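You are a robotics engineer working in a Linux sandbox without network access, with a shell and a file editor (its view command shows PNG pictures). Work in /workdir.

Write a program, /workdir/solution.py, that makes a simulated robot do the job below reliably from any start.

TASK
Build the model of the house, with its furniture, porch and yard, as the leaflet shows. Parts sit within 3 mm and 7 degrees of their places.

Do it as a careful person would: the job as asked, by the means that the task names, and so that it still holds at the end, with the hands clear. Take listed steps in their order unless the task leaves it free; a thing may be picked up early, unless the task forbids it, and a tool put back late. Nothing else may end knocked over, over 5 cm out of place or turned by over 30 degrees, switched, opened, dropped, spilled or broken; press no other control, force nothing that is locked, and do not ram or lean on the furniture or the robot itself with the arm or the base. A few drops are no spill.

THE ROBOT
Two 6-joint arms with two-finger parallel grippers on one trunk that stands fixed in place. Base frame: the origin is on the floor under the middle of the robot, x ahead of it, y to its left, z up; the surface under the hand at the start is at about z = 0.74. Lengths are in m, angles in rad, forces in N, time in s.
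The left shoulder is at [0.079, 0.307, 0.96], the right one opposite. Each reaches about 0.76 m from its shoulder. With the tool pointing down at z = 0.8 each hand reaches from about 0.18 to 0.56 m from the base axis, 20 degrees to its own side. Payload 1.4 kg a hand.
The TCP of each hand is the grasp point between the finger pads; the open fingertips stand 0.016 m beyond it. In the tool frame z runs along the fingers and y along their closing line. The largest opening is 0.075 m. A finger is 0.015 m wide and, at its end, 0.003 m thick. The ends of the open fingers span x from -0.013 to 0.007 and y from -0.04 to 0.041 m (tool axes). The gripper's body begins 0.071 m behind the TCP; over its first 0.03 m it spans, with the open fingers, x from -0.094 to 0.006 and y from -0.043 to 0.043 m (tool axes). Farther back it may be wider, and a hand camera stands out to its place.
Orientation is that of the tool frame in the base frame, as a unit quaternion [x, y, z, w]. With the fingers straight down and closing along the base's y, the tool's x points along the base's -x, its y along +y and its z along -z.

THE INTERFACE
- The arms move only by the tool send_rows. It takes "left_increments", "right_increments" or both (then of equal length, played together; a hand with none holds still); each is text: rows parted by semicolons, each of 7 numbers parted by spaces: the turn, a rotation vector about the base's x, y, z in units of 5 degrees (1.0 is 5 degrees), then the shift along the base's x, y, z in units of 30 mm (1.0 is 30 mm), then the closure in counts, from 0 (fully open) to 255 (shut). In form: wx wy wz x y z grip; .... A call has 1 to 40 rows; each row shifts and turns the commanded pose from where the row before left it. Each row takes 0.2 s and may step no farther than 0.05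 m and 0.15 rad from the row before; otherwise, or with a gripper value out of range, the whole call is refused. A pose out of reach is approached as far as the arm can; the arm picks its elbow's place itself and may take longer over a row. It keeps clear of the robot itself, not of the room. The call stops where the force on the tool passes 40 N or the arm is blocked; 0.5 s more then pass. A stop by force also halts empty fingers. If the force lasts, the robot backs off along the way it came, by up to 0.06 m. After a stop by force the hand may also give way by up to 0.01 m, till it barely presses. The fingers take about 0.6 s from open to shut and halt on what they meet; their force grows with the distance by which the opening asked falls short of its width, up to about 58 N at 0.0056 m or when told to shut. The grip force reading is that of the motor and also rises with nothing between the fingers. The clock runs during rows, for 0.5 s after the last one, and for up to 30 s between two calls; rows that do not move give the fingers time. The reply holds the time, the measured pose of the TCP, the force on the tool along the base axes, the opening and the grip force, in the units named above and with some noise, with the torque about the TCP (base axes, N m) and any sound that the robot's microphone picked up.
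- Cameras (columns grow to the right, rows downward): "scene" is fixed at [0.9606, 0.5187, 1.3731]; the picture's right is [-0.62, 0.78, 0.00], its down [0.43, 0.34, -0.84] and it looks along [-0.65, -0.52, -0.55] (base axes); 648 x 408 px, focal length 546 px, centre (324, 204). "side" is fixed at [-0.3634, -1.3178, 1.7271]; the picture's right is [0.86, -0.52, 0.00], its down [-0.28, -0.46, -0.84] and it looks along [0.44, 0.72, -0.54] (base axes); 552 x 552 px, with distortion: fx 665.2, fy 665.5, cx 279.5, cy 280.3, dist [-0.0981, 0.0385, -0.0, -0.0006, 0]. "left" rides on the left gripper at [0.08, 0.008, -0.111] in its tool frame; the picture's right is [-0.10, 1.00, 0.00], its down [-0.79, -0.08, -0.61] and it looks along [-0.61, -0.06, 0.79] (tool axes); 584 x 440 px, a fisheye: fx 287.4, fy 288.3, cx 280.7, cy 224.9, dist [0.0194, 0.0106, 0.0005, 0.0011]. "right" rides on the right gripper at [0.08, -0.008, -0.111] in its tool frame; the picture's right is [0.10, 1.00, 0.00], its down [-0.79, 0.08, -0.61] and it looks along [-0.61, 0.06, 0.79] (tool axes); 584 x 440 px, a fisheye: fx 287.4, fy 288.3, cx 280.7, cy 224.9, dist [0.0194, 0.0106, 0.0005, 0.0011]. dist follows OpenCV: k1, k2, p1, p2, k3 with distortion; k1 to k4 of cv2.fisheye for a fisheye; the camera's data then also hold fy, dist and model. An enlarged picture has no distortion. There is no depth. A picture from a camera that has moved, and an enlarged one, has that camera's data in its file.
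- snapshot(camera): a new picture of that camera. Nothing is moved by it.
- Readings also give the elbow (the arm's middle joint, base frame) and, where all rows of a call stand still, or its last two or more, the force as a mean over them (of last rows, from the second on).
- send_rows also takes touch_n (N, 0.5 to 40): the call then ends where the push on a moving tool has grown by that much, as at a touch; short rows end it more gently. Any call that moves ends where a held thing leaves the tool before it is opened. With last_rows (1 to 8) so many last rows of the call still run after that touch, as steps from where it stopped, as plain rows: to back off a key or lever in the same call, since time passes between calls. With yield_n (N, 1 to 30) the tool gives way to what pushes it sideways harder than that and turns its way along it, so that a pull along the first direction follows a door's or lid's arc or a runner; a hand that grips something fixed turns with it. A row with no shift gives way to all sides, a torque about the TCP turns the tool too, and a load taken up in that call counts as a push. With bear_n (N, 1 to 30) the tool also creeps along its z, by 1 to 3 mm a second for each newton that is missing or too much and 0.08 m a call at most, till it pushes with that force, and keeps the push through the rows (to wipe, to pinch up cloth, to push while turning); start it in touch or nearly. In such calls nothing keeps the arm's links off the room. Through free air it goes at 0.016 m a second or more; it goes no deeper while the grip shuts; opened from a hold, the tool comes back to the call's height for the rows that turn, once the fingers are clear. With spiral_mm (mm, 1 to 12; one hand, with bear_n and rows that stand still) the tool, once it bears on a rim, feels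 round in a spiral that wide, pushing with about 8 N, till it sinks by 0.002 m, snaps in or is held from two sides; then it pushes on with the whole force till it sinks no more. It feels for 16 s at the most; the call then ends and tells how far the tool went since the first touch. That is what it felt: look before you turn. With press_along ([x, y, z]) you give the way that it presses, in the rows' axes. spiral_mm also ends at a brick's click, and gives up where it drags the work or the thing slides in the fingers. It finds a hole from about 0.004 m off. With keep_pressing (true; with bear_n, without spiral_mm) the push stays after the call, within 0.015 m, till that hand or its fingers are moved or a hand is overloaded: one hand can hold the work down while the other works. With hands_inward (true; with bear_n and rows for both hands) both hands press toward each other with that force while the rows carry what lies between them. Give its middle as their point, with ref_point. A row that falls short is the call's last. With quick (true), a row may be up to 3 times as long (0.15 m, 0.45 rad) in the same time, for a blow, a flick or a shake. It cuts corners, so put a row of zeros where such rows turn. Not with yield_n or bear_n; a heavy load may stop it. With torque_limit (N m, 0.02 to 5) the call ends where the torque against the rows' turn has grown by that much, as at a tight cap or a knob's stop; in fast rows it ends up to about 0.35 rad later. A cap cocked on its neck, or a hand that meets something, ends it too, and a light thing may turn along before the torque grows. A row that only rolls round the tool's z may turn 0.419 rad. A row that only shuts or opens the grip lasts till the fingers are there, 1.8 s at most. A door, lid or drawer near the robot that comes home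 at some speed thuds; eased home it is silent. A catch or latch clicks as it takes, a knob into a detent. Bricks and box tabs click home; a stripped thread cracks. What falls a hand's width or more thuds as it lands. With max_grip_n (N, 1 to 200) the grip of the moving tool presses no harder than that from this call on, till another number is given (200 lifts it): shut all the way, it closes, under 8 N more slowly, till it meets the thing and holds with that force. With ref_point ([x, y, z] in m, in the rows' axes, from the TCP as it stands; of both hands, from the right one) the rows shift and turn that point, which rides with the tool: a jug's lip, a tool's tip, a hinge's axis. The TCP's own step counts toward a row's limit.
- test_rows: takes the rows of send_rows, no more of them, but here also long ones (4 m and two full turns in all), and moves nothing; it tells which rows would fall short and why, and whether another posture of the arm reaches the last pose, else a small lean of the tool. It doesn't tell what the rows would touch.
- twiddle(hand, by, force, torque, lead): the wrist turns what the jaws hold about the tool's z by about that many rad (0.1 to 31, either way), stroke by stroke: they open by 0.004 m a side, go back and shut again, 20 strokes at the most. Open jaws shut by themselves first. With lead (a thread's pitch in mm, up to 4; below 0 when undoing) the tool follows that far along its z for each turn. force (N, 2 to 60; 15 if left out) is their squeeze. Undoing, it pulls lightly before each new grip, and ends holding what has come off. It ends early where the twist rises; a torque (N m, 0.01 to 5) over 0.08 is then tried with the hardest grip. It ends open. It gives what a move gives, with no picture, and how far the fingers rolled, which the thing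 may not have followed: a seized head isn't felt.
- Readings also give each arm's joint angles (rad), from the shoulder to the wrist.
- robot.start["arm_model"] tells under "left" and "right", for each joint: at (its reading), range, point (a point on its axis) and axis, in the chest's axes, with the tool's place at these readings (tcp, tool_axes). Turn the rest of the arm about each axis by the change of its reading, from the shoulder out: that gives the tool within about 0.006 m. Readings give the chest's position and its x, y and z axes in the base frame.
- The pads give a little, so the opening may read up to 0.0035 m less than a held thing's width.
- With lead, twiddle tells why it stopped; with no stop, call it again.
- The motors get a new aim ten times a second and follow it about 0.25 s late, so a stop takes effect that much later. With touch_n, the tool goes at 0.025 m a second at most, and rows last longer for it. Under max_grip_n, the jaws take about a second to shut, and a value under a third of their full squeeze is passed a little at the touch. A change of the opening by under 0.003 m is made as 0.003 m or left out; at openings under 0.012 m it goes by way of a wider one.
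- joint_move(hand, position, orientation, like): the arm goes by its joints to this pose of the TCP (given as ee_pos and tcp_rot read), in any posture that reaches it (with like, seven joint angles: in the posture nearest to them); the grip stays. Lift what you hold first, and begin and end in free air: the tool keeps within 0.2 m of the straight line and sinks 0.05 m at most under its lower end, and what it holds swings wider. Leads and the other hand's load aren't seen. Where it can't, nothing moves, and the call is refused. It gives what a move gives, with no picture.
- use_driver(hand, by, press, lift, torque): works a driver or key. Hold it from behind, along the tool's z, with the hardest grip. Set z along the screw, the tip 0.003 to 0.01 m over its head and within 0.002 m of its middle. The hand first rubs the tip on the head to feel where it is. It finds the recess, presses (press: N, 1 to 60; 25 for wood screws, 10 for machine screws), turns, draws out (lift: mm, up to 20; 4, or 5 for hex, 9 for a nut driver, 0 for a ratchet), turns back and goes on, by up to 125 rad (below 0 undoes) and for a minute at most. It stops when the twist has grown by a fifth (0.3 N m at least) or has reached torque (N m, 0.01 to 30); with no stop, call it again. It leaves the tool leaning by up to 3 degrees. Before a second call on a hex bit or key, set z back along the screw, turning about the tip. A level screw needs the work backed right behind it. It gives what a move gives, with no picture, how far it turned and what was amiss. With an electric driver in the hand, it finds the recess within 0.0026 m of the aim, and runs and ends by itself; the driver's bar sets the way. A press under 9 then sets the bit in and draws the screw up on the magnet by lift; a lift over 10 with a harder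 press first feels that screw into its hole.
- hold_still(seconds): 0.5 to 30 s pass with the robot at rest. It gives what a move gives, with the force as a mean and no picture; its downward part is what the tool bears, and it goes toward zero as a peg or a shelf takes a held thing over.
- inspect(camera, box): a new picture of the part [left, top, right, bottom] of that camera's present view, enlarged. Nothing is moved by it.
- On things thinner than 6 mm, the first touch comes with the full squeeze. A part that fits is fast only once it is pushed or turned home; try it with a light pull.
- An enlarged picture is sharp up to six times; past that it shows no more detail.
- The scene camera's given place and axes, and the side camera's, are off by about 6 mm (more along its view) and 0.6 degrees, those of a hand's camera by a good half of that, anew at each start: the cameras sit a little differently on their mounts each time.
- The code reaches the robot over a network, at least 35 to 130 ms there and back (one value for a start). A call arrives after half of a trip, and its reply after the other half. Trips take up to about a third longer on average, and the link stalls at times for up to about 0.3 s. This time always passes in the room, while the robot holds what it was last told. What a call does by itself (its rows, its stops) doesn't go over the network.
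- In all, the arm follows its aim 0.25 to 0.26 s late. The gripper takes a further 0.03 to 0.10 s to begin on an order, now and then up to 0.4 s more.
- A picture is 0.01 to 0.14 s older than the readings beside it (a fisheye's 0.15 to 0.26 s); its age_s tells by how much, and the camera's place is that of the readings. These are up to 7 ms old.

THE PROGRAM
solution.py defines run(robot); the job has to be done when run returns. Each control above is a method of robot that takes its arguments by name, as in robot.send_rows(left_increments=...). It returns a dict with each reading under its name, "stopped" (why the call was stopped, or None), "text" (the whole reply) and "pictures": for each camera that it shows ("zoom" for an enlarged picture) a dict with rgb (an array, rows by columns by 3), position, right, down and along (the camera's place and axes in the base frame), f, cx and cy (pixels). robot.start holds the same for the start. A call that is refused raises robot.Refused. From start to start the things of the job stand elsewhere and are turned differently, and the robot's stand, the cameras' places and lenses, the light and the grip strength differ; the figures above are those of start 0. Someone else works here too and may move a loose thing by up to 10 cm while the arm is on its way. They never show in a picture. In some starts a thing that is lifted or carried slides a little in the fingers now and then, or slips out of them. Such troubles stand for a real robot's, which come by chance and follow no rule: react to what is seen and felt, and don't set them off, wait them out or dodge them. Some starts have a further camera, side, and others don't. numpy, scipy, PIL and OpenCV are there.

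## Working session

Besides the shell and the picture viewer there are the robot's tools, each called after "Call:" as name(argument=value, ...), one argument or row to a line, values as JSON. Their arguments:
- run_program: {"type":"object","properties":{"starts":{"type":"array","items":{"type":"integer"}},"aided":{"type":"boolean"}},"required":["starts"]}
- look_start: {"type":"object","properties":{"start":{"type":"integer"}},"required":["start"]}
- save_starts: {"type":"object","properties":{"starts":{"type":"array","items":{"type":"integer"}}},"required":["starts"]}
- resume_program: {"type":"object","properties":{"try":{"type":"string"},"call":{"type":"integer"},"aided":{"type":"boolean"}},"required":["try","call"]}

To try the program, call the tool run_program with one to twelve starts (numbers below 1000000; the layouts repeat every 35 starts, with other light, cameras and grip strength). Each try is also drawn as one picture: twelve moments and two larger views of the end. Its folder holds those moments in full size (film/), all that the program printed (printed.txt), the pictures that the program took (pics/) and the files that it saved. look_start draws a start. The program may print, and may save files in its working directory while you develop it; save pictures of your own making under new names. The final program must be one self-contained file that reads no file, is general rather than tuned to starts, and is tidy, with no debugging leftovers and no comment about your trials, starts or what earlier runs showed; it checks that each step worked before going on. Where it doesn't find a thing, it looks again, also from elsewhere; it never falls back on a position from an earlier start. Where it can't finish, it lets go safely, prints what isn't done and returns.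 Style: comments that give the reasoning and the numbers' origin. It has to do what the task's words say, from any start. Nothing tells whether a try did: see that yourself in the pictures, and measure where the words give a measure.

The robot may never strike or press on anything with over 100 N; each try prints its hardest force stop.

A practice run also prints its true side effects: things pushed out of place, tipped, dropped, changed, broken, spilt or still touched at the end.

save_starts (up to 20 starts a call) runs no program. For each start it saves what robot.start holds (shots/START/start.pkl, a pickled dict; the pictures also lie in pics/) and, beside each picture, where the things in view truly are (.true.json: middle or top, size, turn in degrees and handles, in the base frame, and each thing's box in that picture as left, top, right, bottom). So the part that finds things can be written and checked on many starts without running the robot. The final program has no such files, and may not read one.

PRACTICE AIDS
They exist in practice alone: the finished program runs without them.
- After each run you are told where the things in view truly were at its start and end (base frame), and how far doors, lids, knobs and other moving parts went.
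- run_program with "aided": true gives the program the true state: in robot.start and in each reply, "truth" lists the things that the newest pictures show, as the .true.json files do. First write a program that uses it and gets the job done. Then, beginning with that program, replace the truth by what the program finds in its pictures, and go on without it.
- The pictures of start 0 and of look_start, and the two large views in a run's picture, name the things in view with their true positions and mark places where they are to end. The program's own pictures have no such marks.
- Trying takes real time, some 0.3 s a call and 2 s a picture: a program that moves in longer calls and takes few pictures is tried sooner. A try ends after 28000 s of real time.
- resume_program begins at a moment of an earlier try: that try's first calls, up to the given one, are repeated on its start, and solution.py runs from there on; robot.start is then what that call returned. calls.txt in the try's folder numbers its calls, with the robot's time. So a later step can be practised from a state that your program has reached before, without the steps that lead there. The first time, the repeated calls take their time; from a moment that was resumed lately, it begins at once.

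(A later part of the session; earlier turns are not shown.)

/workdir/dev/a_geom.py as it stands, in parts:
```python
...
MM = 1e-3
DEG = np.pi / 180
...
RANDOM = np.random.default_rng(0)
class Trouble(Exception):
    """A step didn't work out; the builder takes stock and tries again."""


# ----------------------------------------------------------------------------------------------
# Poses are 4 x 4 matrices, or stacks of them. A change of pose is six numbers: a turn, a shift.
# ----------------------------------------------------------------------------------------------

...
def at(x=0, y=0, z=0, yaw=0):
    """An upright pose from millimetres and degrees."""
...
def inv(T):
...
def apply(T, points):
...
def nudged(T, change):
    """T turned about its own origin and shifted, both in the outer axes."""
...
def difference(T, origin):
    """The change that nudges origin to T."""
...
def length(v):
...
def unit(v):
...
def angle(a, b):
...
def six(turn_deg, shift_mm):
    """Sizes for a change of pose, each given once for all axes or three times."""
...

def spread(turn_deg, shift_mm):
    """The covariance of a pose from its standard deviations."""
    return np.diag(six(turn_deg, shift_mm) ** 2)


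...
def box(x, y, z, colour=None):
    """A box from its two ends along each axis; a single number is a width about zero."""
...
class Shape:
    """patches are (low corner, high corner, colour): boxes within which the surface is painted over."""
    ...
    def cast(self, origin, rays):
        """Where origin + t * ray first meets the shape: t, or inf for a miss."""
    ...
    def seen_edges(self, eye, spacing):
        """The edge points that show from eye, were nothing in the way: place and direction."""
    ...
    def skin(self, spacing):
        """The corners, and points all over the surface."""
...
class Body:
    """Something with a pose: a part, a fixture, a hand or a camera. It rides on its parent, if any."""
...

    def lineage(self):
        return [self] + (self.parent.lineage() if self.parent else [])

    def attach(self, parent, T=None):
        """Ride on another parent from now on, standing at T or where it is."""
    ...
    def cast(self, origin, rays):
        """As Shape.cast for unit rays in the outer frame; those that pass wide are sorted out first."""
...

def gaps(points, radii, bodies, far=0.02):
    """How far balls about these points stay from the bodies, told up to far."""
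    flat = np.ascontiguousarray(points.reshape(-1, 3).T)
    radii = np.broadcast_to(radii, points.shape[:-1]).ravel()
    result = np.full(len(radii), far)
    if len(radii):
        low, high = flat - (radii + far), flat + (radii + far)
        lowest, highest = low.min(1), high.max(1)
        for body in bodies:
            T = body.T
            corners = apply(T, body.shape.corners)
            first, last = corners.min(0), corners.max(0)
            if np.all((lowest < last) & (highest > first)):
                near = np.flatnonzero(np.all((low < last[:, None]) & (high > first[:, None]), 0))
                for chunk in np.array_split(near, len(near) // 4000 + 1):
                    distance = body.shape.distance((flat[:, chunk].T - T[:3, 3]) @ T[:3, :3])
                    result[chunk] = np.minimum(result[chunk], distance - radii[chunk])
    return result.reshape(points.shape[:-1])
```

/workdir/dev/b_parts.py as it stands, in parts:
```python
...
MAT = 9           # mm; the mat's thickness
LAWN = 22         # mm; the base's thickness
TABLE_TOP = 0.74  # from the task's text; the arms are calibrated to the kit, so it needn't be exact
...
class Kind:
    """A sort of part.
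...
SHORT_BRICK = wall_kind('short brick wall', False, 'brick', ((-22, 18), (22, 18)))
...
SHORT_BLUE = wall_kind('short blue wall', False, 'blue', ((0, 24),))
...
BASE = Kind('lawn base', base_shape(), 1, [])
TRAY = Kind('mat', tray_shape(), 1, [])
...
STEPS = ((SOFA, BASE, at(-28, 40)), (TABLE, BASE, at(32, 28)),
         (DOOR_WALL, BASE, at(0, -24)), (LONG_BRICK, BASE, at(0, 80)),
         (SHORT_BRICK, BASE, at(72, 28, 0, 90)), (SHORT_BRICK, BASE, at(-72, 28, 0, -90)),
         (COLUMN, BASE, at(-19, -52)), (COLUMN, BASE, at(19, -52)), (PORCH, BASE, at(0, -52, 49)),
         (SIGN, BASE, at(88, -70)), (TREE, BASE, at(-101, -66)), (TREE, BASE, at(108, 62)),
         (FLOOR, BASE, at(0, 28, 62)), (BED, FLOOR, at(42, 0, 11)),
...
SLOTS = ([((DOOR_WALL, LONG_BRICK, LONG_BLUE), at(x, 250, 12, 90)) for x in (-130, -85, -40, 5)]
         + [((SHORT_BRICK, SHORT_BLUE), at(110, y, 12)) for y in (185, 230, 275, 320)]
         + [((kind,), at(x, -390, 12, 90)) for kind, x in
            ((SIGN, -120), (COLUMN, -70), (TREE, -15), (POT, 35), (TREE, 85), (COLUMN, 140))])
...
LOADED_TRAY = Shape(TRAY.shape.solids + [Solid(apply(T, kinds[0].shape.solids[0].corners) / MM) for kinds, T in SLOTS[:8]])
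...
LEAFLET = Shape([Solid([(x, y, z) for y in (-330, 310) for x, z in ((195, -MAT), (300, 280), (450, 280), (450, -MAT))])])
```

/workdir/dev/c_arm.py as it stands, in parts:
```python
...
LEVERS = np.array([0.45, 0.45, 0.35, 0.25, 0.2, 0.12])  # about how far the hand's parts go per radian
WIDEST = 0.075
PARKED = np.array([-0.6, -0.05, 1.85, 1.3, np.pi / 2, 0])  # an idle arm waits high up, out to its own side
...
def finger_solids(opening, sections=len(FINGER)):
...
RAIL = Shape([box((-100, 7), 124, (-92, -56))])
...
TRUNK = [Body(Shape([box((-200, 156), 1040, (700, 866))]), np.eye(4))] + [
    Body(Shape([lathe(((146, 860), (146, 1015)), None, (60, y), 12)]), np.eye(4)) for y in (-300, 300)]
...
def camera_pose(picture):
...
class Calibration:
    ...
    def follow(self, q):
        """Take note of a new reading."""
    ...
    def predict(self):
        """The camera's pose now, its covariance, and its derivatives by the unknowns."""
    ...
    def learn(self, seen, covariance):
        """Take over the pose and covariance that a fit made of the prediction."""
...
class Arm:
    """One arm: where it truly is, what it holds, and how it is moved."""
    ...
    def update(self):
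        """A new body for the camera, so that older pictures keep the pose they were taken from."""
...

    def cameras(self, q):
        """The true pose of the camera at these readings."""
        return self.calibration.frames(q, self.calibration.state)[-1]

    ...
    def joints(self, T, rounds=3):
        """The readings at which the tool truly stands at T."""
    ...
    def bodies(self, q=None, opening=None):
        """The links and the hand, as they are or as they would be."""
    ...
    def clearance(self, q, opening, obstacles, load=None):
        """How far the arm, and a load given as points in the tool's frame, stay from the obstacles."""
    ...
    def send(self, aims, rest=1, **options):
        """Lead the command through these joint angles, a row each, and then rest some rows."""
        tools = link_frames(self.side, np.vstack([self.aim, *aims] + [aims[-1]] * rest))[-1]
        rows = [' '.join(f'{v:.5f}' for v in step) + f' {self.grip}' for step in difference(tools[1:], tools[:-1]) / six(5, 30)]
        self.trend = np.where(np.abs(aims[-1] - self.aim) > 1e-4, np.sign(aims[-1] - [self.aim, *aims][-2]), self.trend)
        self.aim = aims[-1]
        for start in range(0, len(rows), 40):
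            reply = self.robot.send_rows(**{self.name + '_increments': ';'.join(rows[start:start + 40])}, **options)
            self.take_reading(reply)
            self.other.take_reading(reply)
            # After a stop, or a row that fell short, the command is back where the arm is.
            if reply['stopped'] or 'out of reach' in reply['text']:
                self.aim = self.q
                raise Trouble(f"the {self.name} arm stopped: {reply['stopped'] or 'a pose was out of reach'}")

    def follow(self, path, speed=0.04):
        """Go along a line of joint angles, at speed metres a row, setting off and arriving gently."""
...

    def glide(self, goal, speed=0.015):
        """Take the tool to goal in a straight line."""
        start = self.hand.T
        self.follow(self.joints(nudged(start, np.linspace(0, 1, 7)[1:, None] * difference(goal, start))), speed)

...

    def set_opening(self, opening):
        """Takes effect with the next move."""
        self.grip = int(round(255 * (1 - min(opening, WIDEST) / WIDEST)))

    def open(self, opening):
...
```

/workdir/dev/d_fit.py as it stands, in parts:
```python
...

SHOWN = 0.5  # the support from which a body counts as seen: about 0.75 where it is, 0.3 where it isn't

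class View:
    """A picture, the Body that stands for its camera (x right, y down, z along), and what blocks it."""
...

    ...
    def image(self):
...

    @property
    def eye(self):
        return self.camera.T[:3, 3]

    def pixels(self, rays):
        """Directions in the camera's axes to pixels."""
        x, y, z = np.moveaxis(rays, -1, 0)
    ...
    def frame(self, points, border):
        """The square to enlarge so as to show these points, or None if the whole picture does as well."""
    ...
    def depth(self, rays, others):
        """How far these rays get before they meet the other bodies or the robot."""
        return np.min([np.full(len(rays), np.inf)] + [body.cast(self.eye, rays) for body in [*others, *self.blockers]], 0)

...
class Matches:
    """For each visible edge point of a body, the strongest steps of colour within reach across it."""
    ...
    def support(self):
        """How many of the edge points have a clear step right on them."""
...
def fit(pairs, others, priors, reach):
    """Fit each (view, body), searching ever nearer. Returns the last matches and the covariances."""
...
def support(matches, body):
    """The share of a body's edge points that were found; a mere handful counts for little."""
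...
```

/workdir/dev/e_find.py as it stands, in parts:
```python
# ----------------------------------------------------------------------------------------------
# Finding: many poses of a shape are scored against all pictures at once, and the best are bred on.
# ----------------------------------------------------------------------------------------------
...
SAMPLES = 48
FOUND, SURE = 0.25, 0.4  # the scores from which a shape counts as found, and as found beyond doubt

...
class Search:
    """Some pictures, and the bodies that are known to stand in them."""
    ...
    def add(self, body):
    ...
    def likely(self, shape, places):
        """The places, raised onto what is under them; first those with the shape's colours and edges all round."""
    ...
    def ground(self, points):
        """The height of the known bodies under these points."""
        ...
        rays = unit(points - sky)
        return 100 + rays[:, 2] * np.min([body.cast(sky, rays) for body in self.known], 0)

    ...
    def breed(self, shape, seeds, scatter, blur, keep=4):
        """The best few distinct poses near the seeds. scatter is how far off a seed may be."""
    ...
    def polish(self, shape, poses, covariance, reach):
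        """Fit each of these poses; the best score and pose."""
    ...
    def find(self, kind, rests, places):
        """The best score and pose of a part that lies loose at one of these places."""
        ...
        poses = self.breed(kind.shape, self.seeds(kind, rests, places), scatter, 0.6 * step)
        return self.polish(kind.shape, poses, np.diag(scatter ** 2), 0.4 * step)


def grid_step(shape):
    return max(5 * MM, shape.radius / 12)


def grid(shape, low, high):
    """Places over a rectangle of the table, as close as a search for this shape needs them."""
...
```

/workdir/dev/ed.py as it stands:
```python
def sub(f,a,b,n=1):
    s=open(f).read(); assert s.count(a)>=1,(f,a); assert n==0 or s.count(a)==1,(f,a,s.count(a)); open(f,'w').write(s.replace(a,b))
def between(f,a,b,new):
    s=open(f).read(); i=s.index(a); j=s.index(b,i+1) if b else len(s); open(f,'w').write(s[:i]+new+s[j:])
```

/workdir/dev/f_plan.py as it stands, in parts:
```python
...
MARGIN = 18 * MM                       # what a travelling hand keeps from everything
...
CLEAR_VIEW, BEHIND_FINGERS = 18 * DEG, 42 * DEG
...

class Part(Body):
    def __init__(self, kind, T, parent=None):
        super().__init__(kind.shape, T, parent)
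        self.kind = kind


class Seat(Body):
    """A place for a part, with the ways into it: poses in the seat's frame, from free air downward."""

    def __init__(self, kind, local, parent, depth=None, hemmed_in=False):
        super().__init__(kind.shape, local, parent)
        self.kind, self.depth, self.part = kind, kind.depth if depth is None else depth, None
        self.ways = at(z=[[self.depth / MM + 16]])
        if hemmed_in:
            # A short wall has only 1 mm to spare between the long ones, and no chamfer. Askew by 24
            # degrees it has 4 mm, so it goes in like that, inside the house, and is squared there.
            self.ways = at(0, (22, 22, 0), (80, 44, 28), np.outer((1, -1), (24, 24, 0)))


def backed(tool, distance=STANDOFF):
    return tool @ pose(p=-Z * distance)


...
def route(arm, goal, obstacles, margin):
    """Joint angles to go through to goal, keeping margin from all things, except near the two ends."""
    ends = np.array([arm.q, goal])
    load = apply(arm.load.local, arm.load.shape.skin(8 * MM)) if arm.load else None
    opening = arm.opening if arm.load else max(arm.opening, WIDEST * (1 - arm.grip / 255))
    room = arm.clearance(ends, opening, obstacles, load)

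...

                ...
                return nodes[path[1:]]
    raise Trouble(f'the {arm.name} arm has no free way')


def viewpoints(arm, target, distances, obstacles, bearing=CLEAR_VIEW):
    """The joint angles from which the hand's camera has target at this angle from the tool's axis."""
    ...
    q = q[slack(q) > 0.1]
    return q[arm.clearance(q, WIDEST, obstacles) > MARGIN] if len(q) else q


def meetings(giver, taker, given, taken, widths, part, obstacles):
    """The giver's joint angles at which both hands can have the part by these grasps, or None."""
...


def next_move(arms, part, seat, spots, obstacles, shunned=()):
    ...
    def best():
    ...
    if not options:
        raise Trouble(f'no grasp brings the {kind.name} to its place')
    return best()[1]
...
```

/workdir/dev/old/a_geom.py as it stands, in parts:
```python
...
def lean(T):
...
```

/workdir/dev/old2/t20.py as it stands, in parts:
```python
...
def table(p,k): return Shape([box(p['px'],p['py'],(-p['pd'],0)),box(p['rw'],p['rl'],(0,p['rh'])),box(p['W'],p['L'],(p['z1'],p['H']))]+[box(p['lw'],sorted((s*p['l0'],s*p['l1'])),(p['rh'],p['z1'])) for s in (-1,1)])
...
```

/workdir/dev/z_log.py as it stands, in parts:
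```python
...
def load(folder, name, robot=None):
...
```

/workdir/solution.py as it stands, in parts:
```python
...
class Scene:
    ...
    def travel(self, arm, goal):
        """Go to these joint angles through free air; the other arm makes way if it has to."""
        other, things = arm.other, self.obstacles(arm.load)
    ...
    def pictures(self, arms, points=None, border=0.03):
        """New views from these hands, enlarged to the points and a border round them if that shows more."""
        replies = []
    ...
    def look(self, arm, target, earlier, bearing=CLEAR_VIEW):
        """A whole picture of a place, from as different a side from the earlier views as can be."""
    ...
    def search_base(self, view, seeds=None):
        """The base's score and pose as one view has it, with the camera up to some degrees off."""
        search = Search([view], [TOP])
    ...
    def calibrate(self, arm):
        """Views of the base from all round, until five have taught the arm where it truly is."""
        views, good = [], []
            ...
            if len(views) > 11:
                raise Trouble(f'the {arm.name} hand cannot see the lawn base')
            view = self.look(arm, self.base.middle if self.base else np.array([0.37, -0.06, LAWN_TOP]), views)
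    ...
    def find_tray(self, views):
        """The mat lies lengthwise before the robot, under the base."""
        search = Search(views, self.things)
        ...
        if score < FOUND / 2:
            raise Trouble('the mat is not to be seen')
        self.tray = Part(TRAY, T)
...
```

```bash
cd /workdir/dev; cat > /tmp/e.py <<'E'
exec(open('ed.py').read())
f='a_geom.py'
sub(f,'''def spread(turn_deg, shift_mm):
    """The covariance of a pose from its standard deviations."""
    return np.diag(six(turn_deg, shift_mm) ** 2)
''','''def spread(turn_deg, shift_mm, lever=np.zeros(3)):
    """The covariance of a pose from its standard deviations about a pivot; lever leads from there to its origin."""
    A = np.eye(6)
    A[3:, :3] = np.cross(np.eye(3), lever).T
    return A @ np.diag(six(turn_deg, shift_mm) ** 2) @ A.T


def scattered(T, covariance, count):
    """T itself, and poses drawn at random about it."""
    return nudged(T, RANDOM.multivariate_normal(np.zeros(6), covariance, count) * (np.arange(count) > 0)[:, None])
''')
sub(f,'''    def lineage(self):''','''    @property
    def corners(self):
        return apply(self.T, self.shape.corners)

    def lineage(self):''')
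sub(f,'''            T = body.T
            corners = apply(T, body.shape.corners)
''','''            T, corners = body.T, body.corners
''')
sub(f,'''def gaps(points''','''def cast(bodies, origin, rays):
    """How far these unit rays get before they meet one of the bodies."""
    return np.min([np.full(len(rays), np.inf)] + [body.cast(origin, rays) for body in bodies], 0)


def gaps(points''')
f='d_fit.py'
sub(f,"        return np.min([np.full(len(rays), np.inf)] + [body.cast(self.eye, rays) for body in [*others, *self.blockers]], 0)","        return cast([*others, *self.blockers], self.eye, rays)")
open(f,'a').write('''

def best_fit(pairs, others, body, starts, prior, reach):
    """Parallel edges leave false fits beside the true one: fit from several starts and keep the best. Its support."""
    results = []
    for body.local in starts:
        matches, _ = fit(pairs, others, {body: prior}, reach)
        results.append((sum(m.support() for m in matches) / (sum(m.count for m in matches) + 10), body.local))
    shown, body.local = max(results, key=lambda result: result[0])
    return shown
''')
f='e_find.py'
sub(f,"np.min([body.cast(sky, rays) for body in self.known], 0)","cast(self.known, sky, rays)")
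sub(f,'''def grid_step(shape):''','''    def near(self, shape, T):
        """The best score and pose of a part that stands about at T, but may lean."""
        scatter = six(min(10, 0.4 / shape.radius), 4)
        seeds = scattered(T, np.diag((1.5 * scatter) ** 2), 1500)
        return self.polish(shape, [T, *self.breed(shape, seeds, scatter, 3 * MM)], np.diag(scatter ** 2), 2.5 * MM)


def grid_step(shape):''')
sub(f,"0.4 * step)\n\n\n    def near","0.4 * step)\n\n    def near")
sub(f,"FOUND, SURE = 0.25, 0.4 ","FOUND, SURE = 0.25, 0.46 ")
f='c_arm.py'
between(f,"    def glide(self","    def set_opening",'''    def glide(self, goal, speed=0.012):
        """Take the tool to goal in a straight line. The command keeps its lead over the readings."""
        start = self.hand.T
        path = self.joints(nudged(start, np.linspace(0, 1, 9)[:, None] * difference(goal, start)))
        self.follow(path[1:] + self.aim - self.q + self.DEAD_BAND * (np.sign(np.diff(path, axis=0)) - self.trend), speed)

    def settle(self, goal, onward, tolerance):
        """Bring the fingertips and the load this near their places, by the readings.

        Each joint backs off and comes in from the side that it will go on toward onward. So friction
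        and play are the same each time, and the move that follows runs straight.
        """
        points = np.vstack([Z * Kind.PINCH, *([apply(self.load.local, self.load.shape.corners)] if self.load else [])])
        target = self.joints(goal)
        heading = np.where(self.joints(onward) > target, 1, -1)
        for tries in range(5):
            if length(apply(self.hand.T, points) - apply(goal, points)).max() < tolerance and (tries or all(heading == self.trend)):
                break
            aim = self.aim + target - self.q + self.DEAD_BAND * (heading - self.trend)
            self.send(aim - np.outer((3, 3, 2, 1, 0.4, 0), heading * self.DEAD_BAND))

''')
sub(f,'''    def cameras(self, q):''','''    @property
    def cargo(self):
        """Points all over what it holds, in the tool's frame."""
        return apply(self.load.local, self.load.shape.skin(8 * MM)) if self.load else None

    def cameras(self, q):''')
sub(f,'''        self.trend = np.where(np.abs(aims[-1] - self.aim) > 1e-4, np.sign(aims[-1] - [self.aim, *aims][-2]), self.trend)
''','''        for step in np.diff([self.aim, *aims], axis=0):
            self.trend = np.clip(self.trend + step / self.DEAD_BAND, -1, 1)
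''')
sub(f,'''                self.aim = self.q
''','''                self.aim, self.trend = self.q, np.zeros(6)
''')
f='f_plan.py'
sub(f,"    load = apply(arm.load.local, arm.load.shape.skin(8 * MM)) if arm.load else None\n","    load = arm.cargo\n")
sub(f,"q[arm.clearance(q, WIDEST, obstacles) > MARGIN]","q[arm.clearance(q, WIDEST, obstacles, arm.cargo) > MARGIN]")
sub(f,'''def backed(tool''','''    def misfit(self, part):
        """How far the part's middle is from its place, and by how much it is turned."""
        T = inv(self.T) @ part.T
        turns = length(difference(T, self.kind.turns)[:, :3]).min() if len(self.kind.turns) <= 4 else angle(T[:3, 2], Z)
        return length(apply(T, self.shape.middle) - self.shape.middle), turns

    def holds(self, part):
        """The task allows 3 mm and 7 degrees; the rest is kept for the error of measuring."""
        shift, turns = self.misfit(part)
        return part.kind is self.kind and shift < 2.4 * MM and turns < 5 * DEG


def backed(tool''')
sub(f,"(24, 24, 0)))\n\n\n    def misfit","(24, 24, 0)))\n\n    def misfit")
sub(f,'''def meetings(''','''def telling(eye, body, others, blind):
    """How many of a body's edge points show from eye, and how well they tell its place along blind."""
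    points, along = body.shape.seen_edges(apply(inv(body.T), eye), body.shape.radius / 16)
    sight = apply(body.T, points) - eye
    across = unit(np.cross(sight, along @ body.T[:3, :3].T))[cast(others, eye, unit(sight)) > length(sight) - 0.3 * MM]
    return (0.2 + (across @ blind) ** 2).sum()


def meetings(''')
E
python3 /tmp/e.py; sed -n '/^class Seat/,/^def backed/p' f_plan.py | tail -22
```

```text
    def __init__(self, kind, local, parent, depth=None, hemmed_in=False):
        super().__init__(kind.shape, local, parent)
        self.kind, self.depth, self.part = kind, kind.depth if depth is None else depth, None
        self.ways = at(z=[[self.depth / MM + 16]])
        if hemmed_in:
            # A short wall has only 1 mm to spare between the long ones, and no chamfer. Askew by 24
            # degrees it has 4 mm, so it goes in like that, inside the house, and is squared there.
            self.ways = at(0, (22, 22, 0), (80, 44, 28), np.outer((1, -1), (24, 24, 0)))

    def misfit(self, part):
        """How far the part's middle is from its place, and by how much it is turned."""
        T = inv(self.T) @ part.T
        turns = length(difference(T, self.kind.turns)[:, :3]).min() if len(self.kind.turns) <= 4 else angle(T[:3, 2], Z)
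        return length(apply(T, self.shape.middle) - self.shape.middle), turns

    def holds(self, part):
        """The task allows 3 mm and 7 degrees; the rest is kept for the error of measuring."""
        shift, turns = self.misfit(part)
        return part.kind is self.kind and shift < 2.4 * MM and turns < 5 * DEG


def backed(tool, distance=STANDOFF):
```

```bash
cd /workdir/dev; cp g_eyes.py old_g_eyes.txt; cat > g_eyes.py <<'E'


# ----------------------------------------------------------------------------------------------
# The scene: what is known of the room, and the looking that keeps it up to date. Its frame is
# the robot's, except that it is tied to the lawn base, to which the arms are calibrated.
# ----------------------------------------------------------------------------------------------

TOP = Body(Shape([box(3000, 3000, (700, TABLE_TOP / MM))]), np.eye(4))
MAT_TOP, LAWN_TOP = TABLE_TOP + MAT * MM, TABLE_TOP + (MAT + LAWN) * MM
# Until the kit has been looked over, the hands keep above all of it and short of the leaflet.
UNSEEN_KIT = Body(Shape([box(3000, 3000, (700, 865))]), np.eye(4))
UNSEEN_LEAFLET = Body(Shape([box((530, 900), 3000, (700, 1100))]), np.eye(4))
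WORKSPACE = np.array([(0.16, -0.62), (0.7, 0.56)])  # the part of the table that the hands can reach
# How far things may be off when a picture is fitted: what lies flat, what is seated, what is loose.
FLAT, SEATED, LOOSE = spread((0.02, 0.02, 0.1), (0.3, 0.3, 0.05)), spread(0.3, 0.3), spread(1.5, 1.5)


def level(T, z):
    return at(T[0, 3] / MM, T[1, 3] / MM, z / MM, np.arctan2(T[1, 0], T[0, 0]) / DEG)


class Scene:
    def __init__(self, robot):
        self.robot, self.lenses = robot, robot.start['pictures']
        self.arms = left, right = Arm(robot, 'left'), Arm(robot, 'right')
        left.other, right.other = right, left
        # All parts exist from the start; things are those whose place is known.
        self.tray, self.base = Part(TRAY), Part(BASE)
        self.parts = [self.base] + [Part(kind) for kind, _, _ in STEPS]
        self.seats = [Seat(kind, T, next(part for part in self.parts if part.kind is under), hemmed_in=kind in (SHORT_BRICK, SHORT_BLUE))
                      for kind, under, T in STEPS]
        self.things, self.doubtful = [TOP], set()
        self.leaflet, self.unseen = UNSEEN_LEAFLET, [UNSEEN_KIT]

    @property
    def missing(self):
        return sorted((part for part in self.parts if part not in self.things), key=lambda part: -part.shape.radius)

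    def sitter(self, seat):
        return next((part for part in self.things if part.parent is seat.parent and seat.holds(part)), None)

    def place(self, part, T):
        """Take note of where a part stands: in a seat, or loose."""
        part.attach(None, T)
        part.attach(next((seat.parent for seat in self.seats if seat.parent in self.things and seat.holds(part)), None))
        self.doubtful.discard(part)
        if part not in self.things:
            self.things.append(part)

    def lose(self, part):
        self.things = [thing for thing in self.things if part not in thing.lineage()]

    def obstacles(self, *but):
        return [thing for thing in self.things if thing not in but] + [self.leaflet, *self.unseen]

    def travel(self, arm, goal):
        """Go to these joint angles through free air; the other arm makes way if it has to."""
        other = arm.other
        ahead = np.linspace(arm.q, goal, 12)[1:]
        if not other.parked and not other.load and arm.clearance(ahead, WIDEST, other.bodies(), arm.cargo).min() < MARGIN:
            self.park(other)
        for q in route(arm, goal, self.obstacles(arm.load) + other.bodies(), MARGIN):
            arm.follow([q])

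    def park(self, arm):
        if not arm.parked:
            for q in route(arm, PARKED, self.obstacles(arm.load) + arm.other.bodies(), MARGIN):
                arm.follow([q])

    def face(self, arms, target, eyes, subject=None, others=(), bearing=CLEAR_VIEW):
        """Turn the camera of one of these arms to target, from another side than these eyes. That arm, or None.

        subject is a body that should show well. others are in the way besides the things.
        """
        choices = []
        for arm in arms:
            obstacles = self.obstacles(arm.load) + list(others) + (arm.other.bodies() if arm.other.load else [])
            q = viewpoints(arm, target, (0.24, 0.3, 0.37), obstacles, bearing)
            if len(q):
                cameras = arm.cameras(q)
                sight = unit(target - cameras[:, :3, 3])
                novelty = np.min([np.full(len(q), 1.2)] + [angle(sight, unit(target - eye[:3, 3])) + 0.3 * angle(cameras[:, :3, 0], eye[:3, 0])
                                                           for eye in eyes], 0)
                # From 35 degrees off the vertical, tops and sides show about equally well.
                worth = (novelty - (angle(sight, -Z) - 35 * DEG) ** 2 - 0.1 * length((q - arm.q) * LEVERS)
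                         - length(target - cameras[:, :3, 3]) - 2 * bool(arm.load))
                best = np.argsort(-worth)
                best = best[np.unique(np.round(cameras[best, :3, 3] / 0.03), axis=0, return_index=True)[1]]
                choices += [(worth[i], arm, q[i], cameras[i, :3, 3]) for i in best]
        choices = sorted(choices, key=lambda choice: -choice[0])[:60]
        if subject:
            blind = unit(target - eyes[-1][:3, 3]) if eyes else Z
            screens = [thing for thing in self.things if getattr(thing, 'kind', None) is not subject.kind or not subject.near(thing)] + list(others)
            choices.sort(key=lambda choice: -0.5 * choice[0] - np.log(1 + telling(choice[3], subject, screens, blind)))
        for _, arm, q, _ in choices[:3]:
            try:
                self.travel(arm, q)
                return arm
            except NoWay:
                continue
        return None

    def pictures(self, arms, points=None, border=0.03):
        """New views from these hands, enlarged to the points and a border round them if that shows more."""
        replies = []
        for arm in arms:
            arm.update()
            frame = None if points is None else View(self.lenses[arm.name], arm.camera).frame(points, border)
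            replies.append(self.robot.inspect(camera=arm.name, box=frame) if frame else self.robot.snapshot(camera=arm.name))
        blockers = TRUNK + [Body(body.shape, body.local, body.parent) for arm in self.arms for body in arm.bodies()]
        return [View(*reply['pictures'].values(), arm.camera, blockers) for arm, reply in zip(arms, replies)]

    def measure(self, views, reach, subject=None, doubt=FLAT, starts=1, keep=()):
        """Fit the hands' cameras, a subject and all else that shows to new views. Says whether the subject showed.

        The arms learn from it. Bystanders may give a little, but only those in keep stay so; if they
        don't show where they should, they are noted as doubtful.
        """
        arms = [arm for arm in self.arms if any(view.camera is arm.camera for view in views)]
        bystanders = [thing for thing in self.things[1:] if thing is not subject]
        priors = {thing: (thing.local, FLAT if thing in (self.tray, self.base) else SEATED if thing.parent else LOOSE) for thing in bystanders}
        priors |= {arm.camera: arm.calibration.predict()[:2] for arm in arms}
        pairs = list(itertools.product(views, bystanders))
        if subject:
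            prior, own = (subject.local, doubt), [(view, subject) for view in views]
            if starts > 1:
                pairs = [(m.view, m.body) for m in fit(pairs, self.things, priors, reach)[0]]
                best_fit(own, self.things, subject, scattered(*prior, starts), prior, reach)
                reach = 1.5 * MM
            pairs, priors[subject] = pairs + own, prior
        matches, covariances = fit(pairs, self.things, priors, reach)
        shown = not subject or support(matches, subject) > SHOWN
        for thing in bystanders:
            own = [m for m in matches if m.body is thing]
            if sum(m.count for m in own) > 60 and support(own, thing) < GONE and thing is not self.tray:
                self.doubtful.add(thing)
        for body, (local, _) in priors.items():
            if not shown or (body in bystanders and body not in (self.tray, self.base, *keep)):
                body.local = local
        for arm in arms if shown else ():
            arm.calibration.learn(arm.camera.local, covariances[arm.camera])
        return shown

    def look_over(self, places, views, part=None):
        """Add a view of each of these places to views; enlarged, if it is for the sake of a part."""
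        for place in places:
            arm = self.face(self.arms, place, [view.camera.T for view in views[-3:]], part)
            if arm:
                views += self.pictures([arm], part.corners if part else None, 0.06)
                self.measure(views[-1:], 6 * MM)
        return views

    # ---- The first look round ----

    def search_base(self, view, seeds=None):
        """The base's score and pose as one view has it, with the camera up to some degrees off."""
        search = Search([view], [TOP])
        if seeds is None:
            seeds = search.seeds(BASE, BASE.rests[:1], grid(BASE.shape, (0.2, -0.3), (0.6, 0.2)) + Z * MAT * MM)
        scatter = six((2, 2, 3), 8)
        return search.polish(BASE.shape, search.breed(BASE.shape, seeds, scatter, 8 * MM), np.diag(scatter ** 2), 6 * MM)

    def set_base(self, rough):
        """The fixed camera knows its place better than a raw hand does: if it agrees, it sets the frame."""
        blockers = TRUNK + [body for arm in self.arms for body in arm.bodies(arm.home, WIDEST)]
        if 'scene' in self.lenses:
            score, T = self.search_base(View(self.lenses['scene'], Body(None, camera_pose(self.lenses['scene'])), blockers))
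            if score > FOUND and np.all(np.abs(difference(T, rough)) < six(12, 70)):
                rough = T
        self.place(self.base, level(rough, LAWN_TOP))

    def calibrate(self, arm):
        """Views of the base from all round, until five have taught the arm where it truly is."""
        eyes, good = [], []
        while len(good) < 5:
            known = self.base in self.things
            if len(eyes) > 11 or not self.face([arm], self.base.middle if known else np.array([0.37, -0.06, LAWN_TOP]), eyes):
                raise Trouble(f'the {arm.name} hand cannot see the lawn base')
            view, = self.pictures([arm])
            camera, doubt, _ = arm.calibration.predict()
            eyes.append(camera)
            score, T = self.search_base(view, camera @ inv(scattered(camera, 2 * doubt, 2500)) @ self.base.T if good else None)
            if score > FOUND:
                if not known:
                    self.set_base(T)
                view.camera.local = self.base.T @ inv(T) @ camera
                if self.measure([view], 2.5 * MM, self.base, FLAT / 100):
                    good.append(view)
        return good

    def measure_fingers(self, arm):
        """The camera's mount is off by up to a centimetre; its own fingers, narrow and wide, tell how."""
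        given, eyes, results = arm.hand.local, [], []
        doubt = spread(0.4, (3, 3, 6))
        # The dark fingers show best against the lawn.
        while len(eyes) < 4 and self.face([arm], self.base.middle, eyes, bearing=BEHIND_FINGERS):
            eyes.append(arm.camera.T)
            camera, hand, pairs = Body(None, np.eye(4)), Body(None, given), []
            for opening in (0.014, WIDEST):
                arm.open(opening)
                fingers = Shape(finger_solids(arm.opening / MM, 7))
                view, = self.pictures([arm], apply(arm.hand.T, fingers.corners[fingers.corners[:, 2] > -0.03]), 0.015)
                view.camera, view.blockers = camera, [Body(RAIL, np.eye(4), hand)]
                pairs.append((view, Body(fingers, np.eye(4), hand)))
            results.append((best_fit(pairs, [], hand, scattered(given, doubt, 24), (given, doubt), 5 * MM), hand.local))
            if results[-1][0] > 1.2 * SHOWN:
                break
        arm.hand.local = max(results + [(GONE, given)], key=lambda result: result[0])[1]

    def find_tray(self, views):
        """The mat lies lengthwise before the robot, under the base."""
        search = Search(views, self.things)
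        x, y, yaw = (v.ravel() for v in np.meshgrid(np.arange(-90, 91, 9), np.arange(-120, 121, 9), np.arange(-15, 16, 1.5)))
        seeds = at(x + self.base.T[0, 3] / MM, y + self.base.T[1, 3] / MM, MAT_TOP / MM, yaw)
        scatter = six((0.01, 0.01, 0.8), (5, 5, 0.1))
        _, T = search.polish(LOADED_TRAY, search.breed(LOADED_TRAY, seeds, scatter, 6 * MM), np.diag(scatter ** 2), 4 * MM)
        # Its many parallel edges leave false fits a few millimetres beside the true one.
        beside = T @ at((0, 5, -5, 0, 0), (0, 0, 0, 5, -5))
        score, T = search.polish(LOADED_TRAY, beside, np.diag(scatter ** 2), 3 * MM)
        if score < FOUND / 2:
            raise Trouble('the mat is not to be seen')
        self.tray.local, self.tray.shape = T, LOADED_TRAY
        self.things.append(self.tray)
        self.leaflet = Body(LEAFLET, np.eye(4), self.tray)

    def tour(self, views):
        """Views of both ends of the mat and of the table beyond them."""
        for side in (-1, 1):
            places = np.array([(-60, 250, 30), (110, 250, 30), (-60, 400, 0), (90, 400, 0), (200, 400, 0)]) * (1, side, 1) * MM
            self.look_over(apply(self.tray.T, places), views)
        return views

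    def check_holders(self, views):
        """Tell which of the missing parts stand in the holders."""
        missing, search = self.missing, Search(views, self.things)
        worth = np.zeros((len(SLOTS), len(missing)))
        for row, (kinds, local) in zip(worth, SLOTS):
            for kind in kinds:
                part = Part(kind, local, self.tray)
                # The score knows the colours; the support has every window's edge.
                row[[kind is other.kind for other in missing]] = (search.score(kind.shape, part.T[None], 1.2 * MM)[0] + support(
                    [Matches(view, part, self.things, 1.5 * MM) for view in views], part))
        for i, j in zip(*linear_sum_assignment(-worth)):
            if worth[i, j] > SHOWN + FOUND / 2:
                self.place(missing[j], self.tray.T @ SLOTS[i][1])

    def survey(self):
        views = []
        for arm in self.arms:
            self.park(arm.other)
            views += self.calibrate(arm)
            self.measure_fingers(arm)
        self.find_tray(views)
        self.tour(views)
        # The first views were taken with the arms still poorly known; fit all of them once more, together.
        priors = {view.camera: (view.camera.local, spread(0.3, 2.5)) for view in views} | {self.tray: (self.tray.local, 25 * FLAT)}
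        fit(list(itertools.product(views, (self.base, self.tray))), self.things, priors, 3 * MM)
        self.check_holders(views)
        self.tray.shape = TRAY.shape
        self.find_missing(views, WORKSPACE, MAT_TOP + 4 * MM)
        self.unseen = []

    # ---- Finding parts ----

    def confirm(self, part):
        """Two close looks at where a part is thought to be, to measure it afresh. Says whether it is there."""
        views = self.look_over([part.middle] * 2, [], part)
        score, T = Search(views, [thing for thing in self.things if thing is not part]).near(part.shape, part.T) if views else (0, None)
        if score > LIKELY:
            self.place(part, T)
        else:
            self.lose(part)
        return score > LIKELY

    def find_missing(self, views, area, highest=np.inf):
        """Search these views for the missing parts, between two corners of the table and no higher than this.

        The likeliest places come first, and upright before lying. Finds that leave a doubt get a closer look.
        """
        search, guesses = Search(views, self.things), {}
        for some, rests in itertools.product((slice(700), slice(700, 3000)), (slice(1), slice(1, None))):
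            for part in self.missing:
                places = grid(part.shape, *area)
                places = places[(search.ground(places) < highest) & (gaps(places + Z * 0.02, 0, [self.leaflet]) > 0)]
                places = search.likely(part.shape, places)[some]
                score, T = search.find(part.kind, part.kind.rests[rests], places) if len(places) else (0, None)
                if score > SURE:
                    self.place(part, T)
                    search.add(part)
                elif score > FOUND:
                    guesses[score] = part, T
        for _, (part, T) in sorted(guesses.items(), reverse=True):
            if part not in self.things and gaps(apply(T, part.shape.middle)[None], 0, self.things)[0] > 0:
                part.attach(None, T)
                self.confirm(part)

    def seek(self):
        """Look for the missing parts: where they were last, then round there, then all over the table."""
        self.unseen = [UNSEEN_KIT]
        for part in self.missing:
            if part not in self.things and part.placed and not self.confirm(part):
                middle = np.r_[part.middle[:2], MAT_TOP].clip((*WORKSPACE[0], 0), (*WORKSPACE[1], 1))
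                # Things are moved by up to 10 cm, and bounce about as far.
                views = self.look_over(middle + np.array([(1, 1, 0), (-1, -1, 0), (1, -1, 0), (-1, 1, 0)]) * 0.04, [])
                self.find_missing(views, middle[:2] + np.array([[-0.14], [0.14]]))
        if self.missing:
            views = self.tour(self.look_over(apply(self.tray.T, np.array([(0, -100, 0), (0, 100, 0)] * 2) * MM), []))
            self.find_missing(views, WORKSPACE)
        self.unseen = []
E
cat > /tmp/e.py <<'E'
exec(open('ed.py').read())
sub('a_geom.py','''    """A step didn't work out; the builder takes stock and tries again."""
''','''    """A step didn't work out; the builder takes stock and tries again."""


class NoWay(Trouble):
    """A move couldn't be planned; nothing has moved."""
''')
sub('d_fit.py',"SHOWN = 0.5  # the support from which a body counts as seen: about 0.75 where it is, 0.3 where it isn't","# A body's support is about 0.75 where it is and 0.3 where it isn't.\nSHOWN, GONE = 0.5, 0.38")
sub('e_find.py',"FOUND, SURE = 0.25, 0.46  # the scores from which a shape counts as found, and as found beyond doubt","# The scores from which a find is worth a closer look, is believed after one, and needs none.\nFOUND, LIKELY, SURE = 0.25, 0.35, 0.46")
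f='f_plan.py'
sub(f,"raise Trouble(f'the {arm.name} arm has no free way')","raise NoWay(f'the {arm.name} arm has no free way')")
sub(f,"raise Trouble(f'no grasp","raise NoWay(f'no grasp")
between(f,"class Part(Body):","class Seat(",'''class Part(Body):
    def __init__(self, kind, T=None, parent=None):
        super().__init__(kind.shape, T, parent)
        self.kind = kind

    @property
    def placed(self):
        """Whether it has ever been seen."""
        return self.local is not None

    def near(self, other):
        return length(self.middle - other.middle) < self.shape.radius


''')
sub(f,"class Seat(Body):","class Seat(Part):")
sub(f,'''        super().__init__(kind.shape, local, parent)
        self.kind, self.depth, self.part = kind, kind.depth if depth is None else depth, None
''','''        super().__init__(kind, local, parent)
        self.depth = kind.depth if depth is None else depth
''')
sub(f,'''        shift, turns = self.misfit(part)
        return part.kind is self.kind and shift < 2.4 * MM and turns < 5 * DEG''','''        return part.kind is self.kind and all(np.less(self.misfit(part), (2.4 * MM, 5 * DEG)))''')
E
python3 /tmp/e.py
```

```text
(no output)
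```

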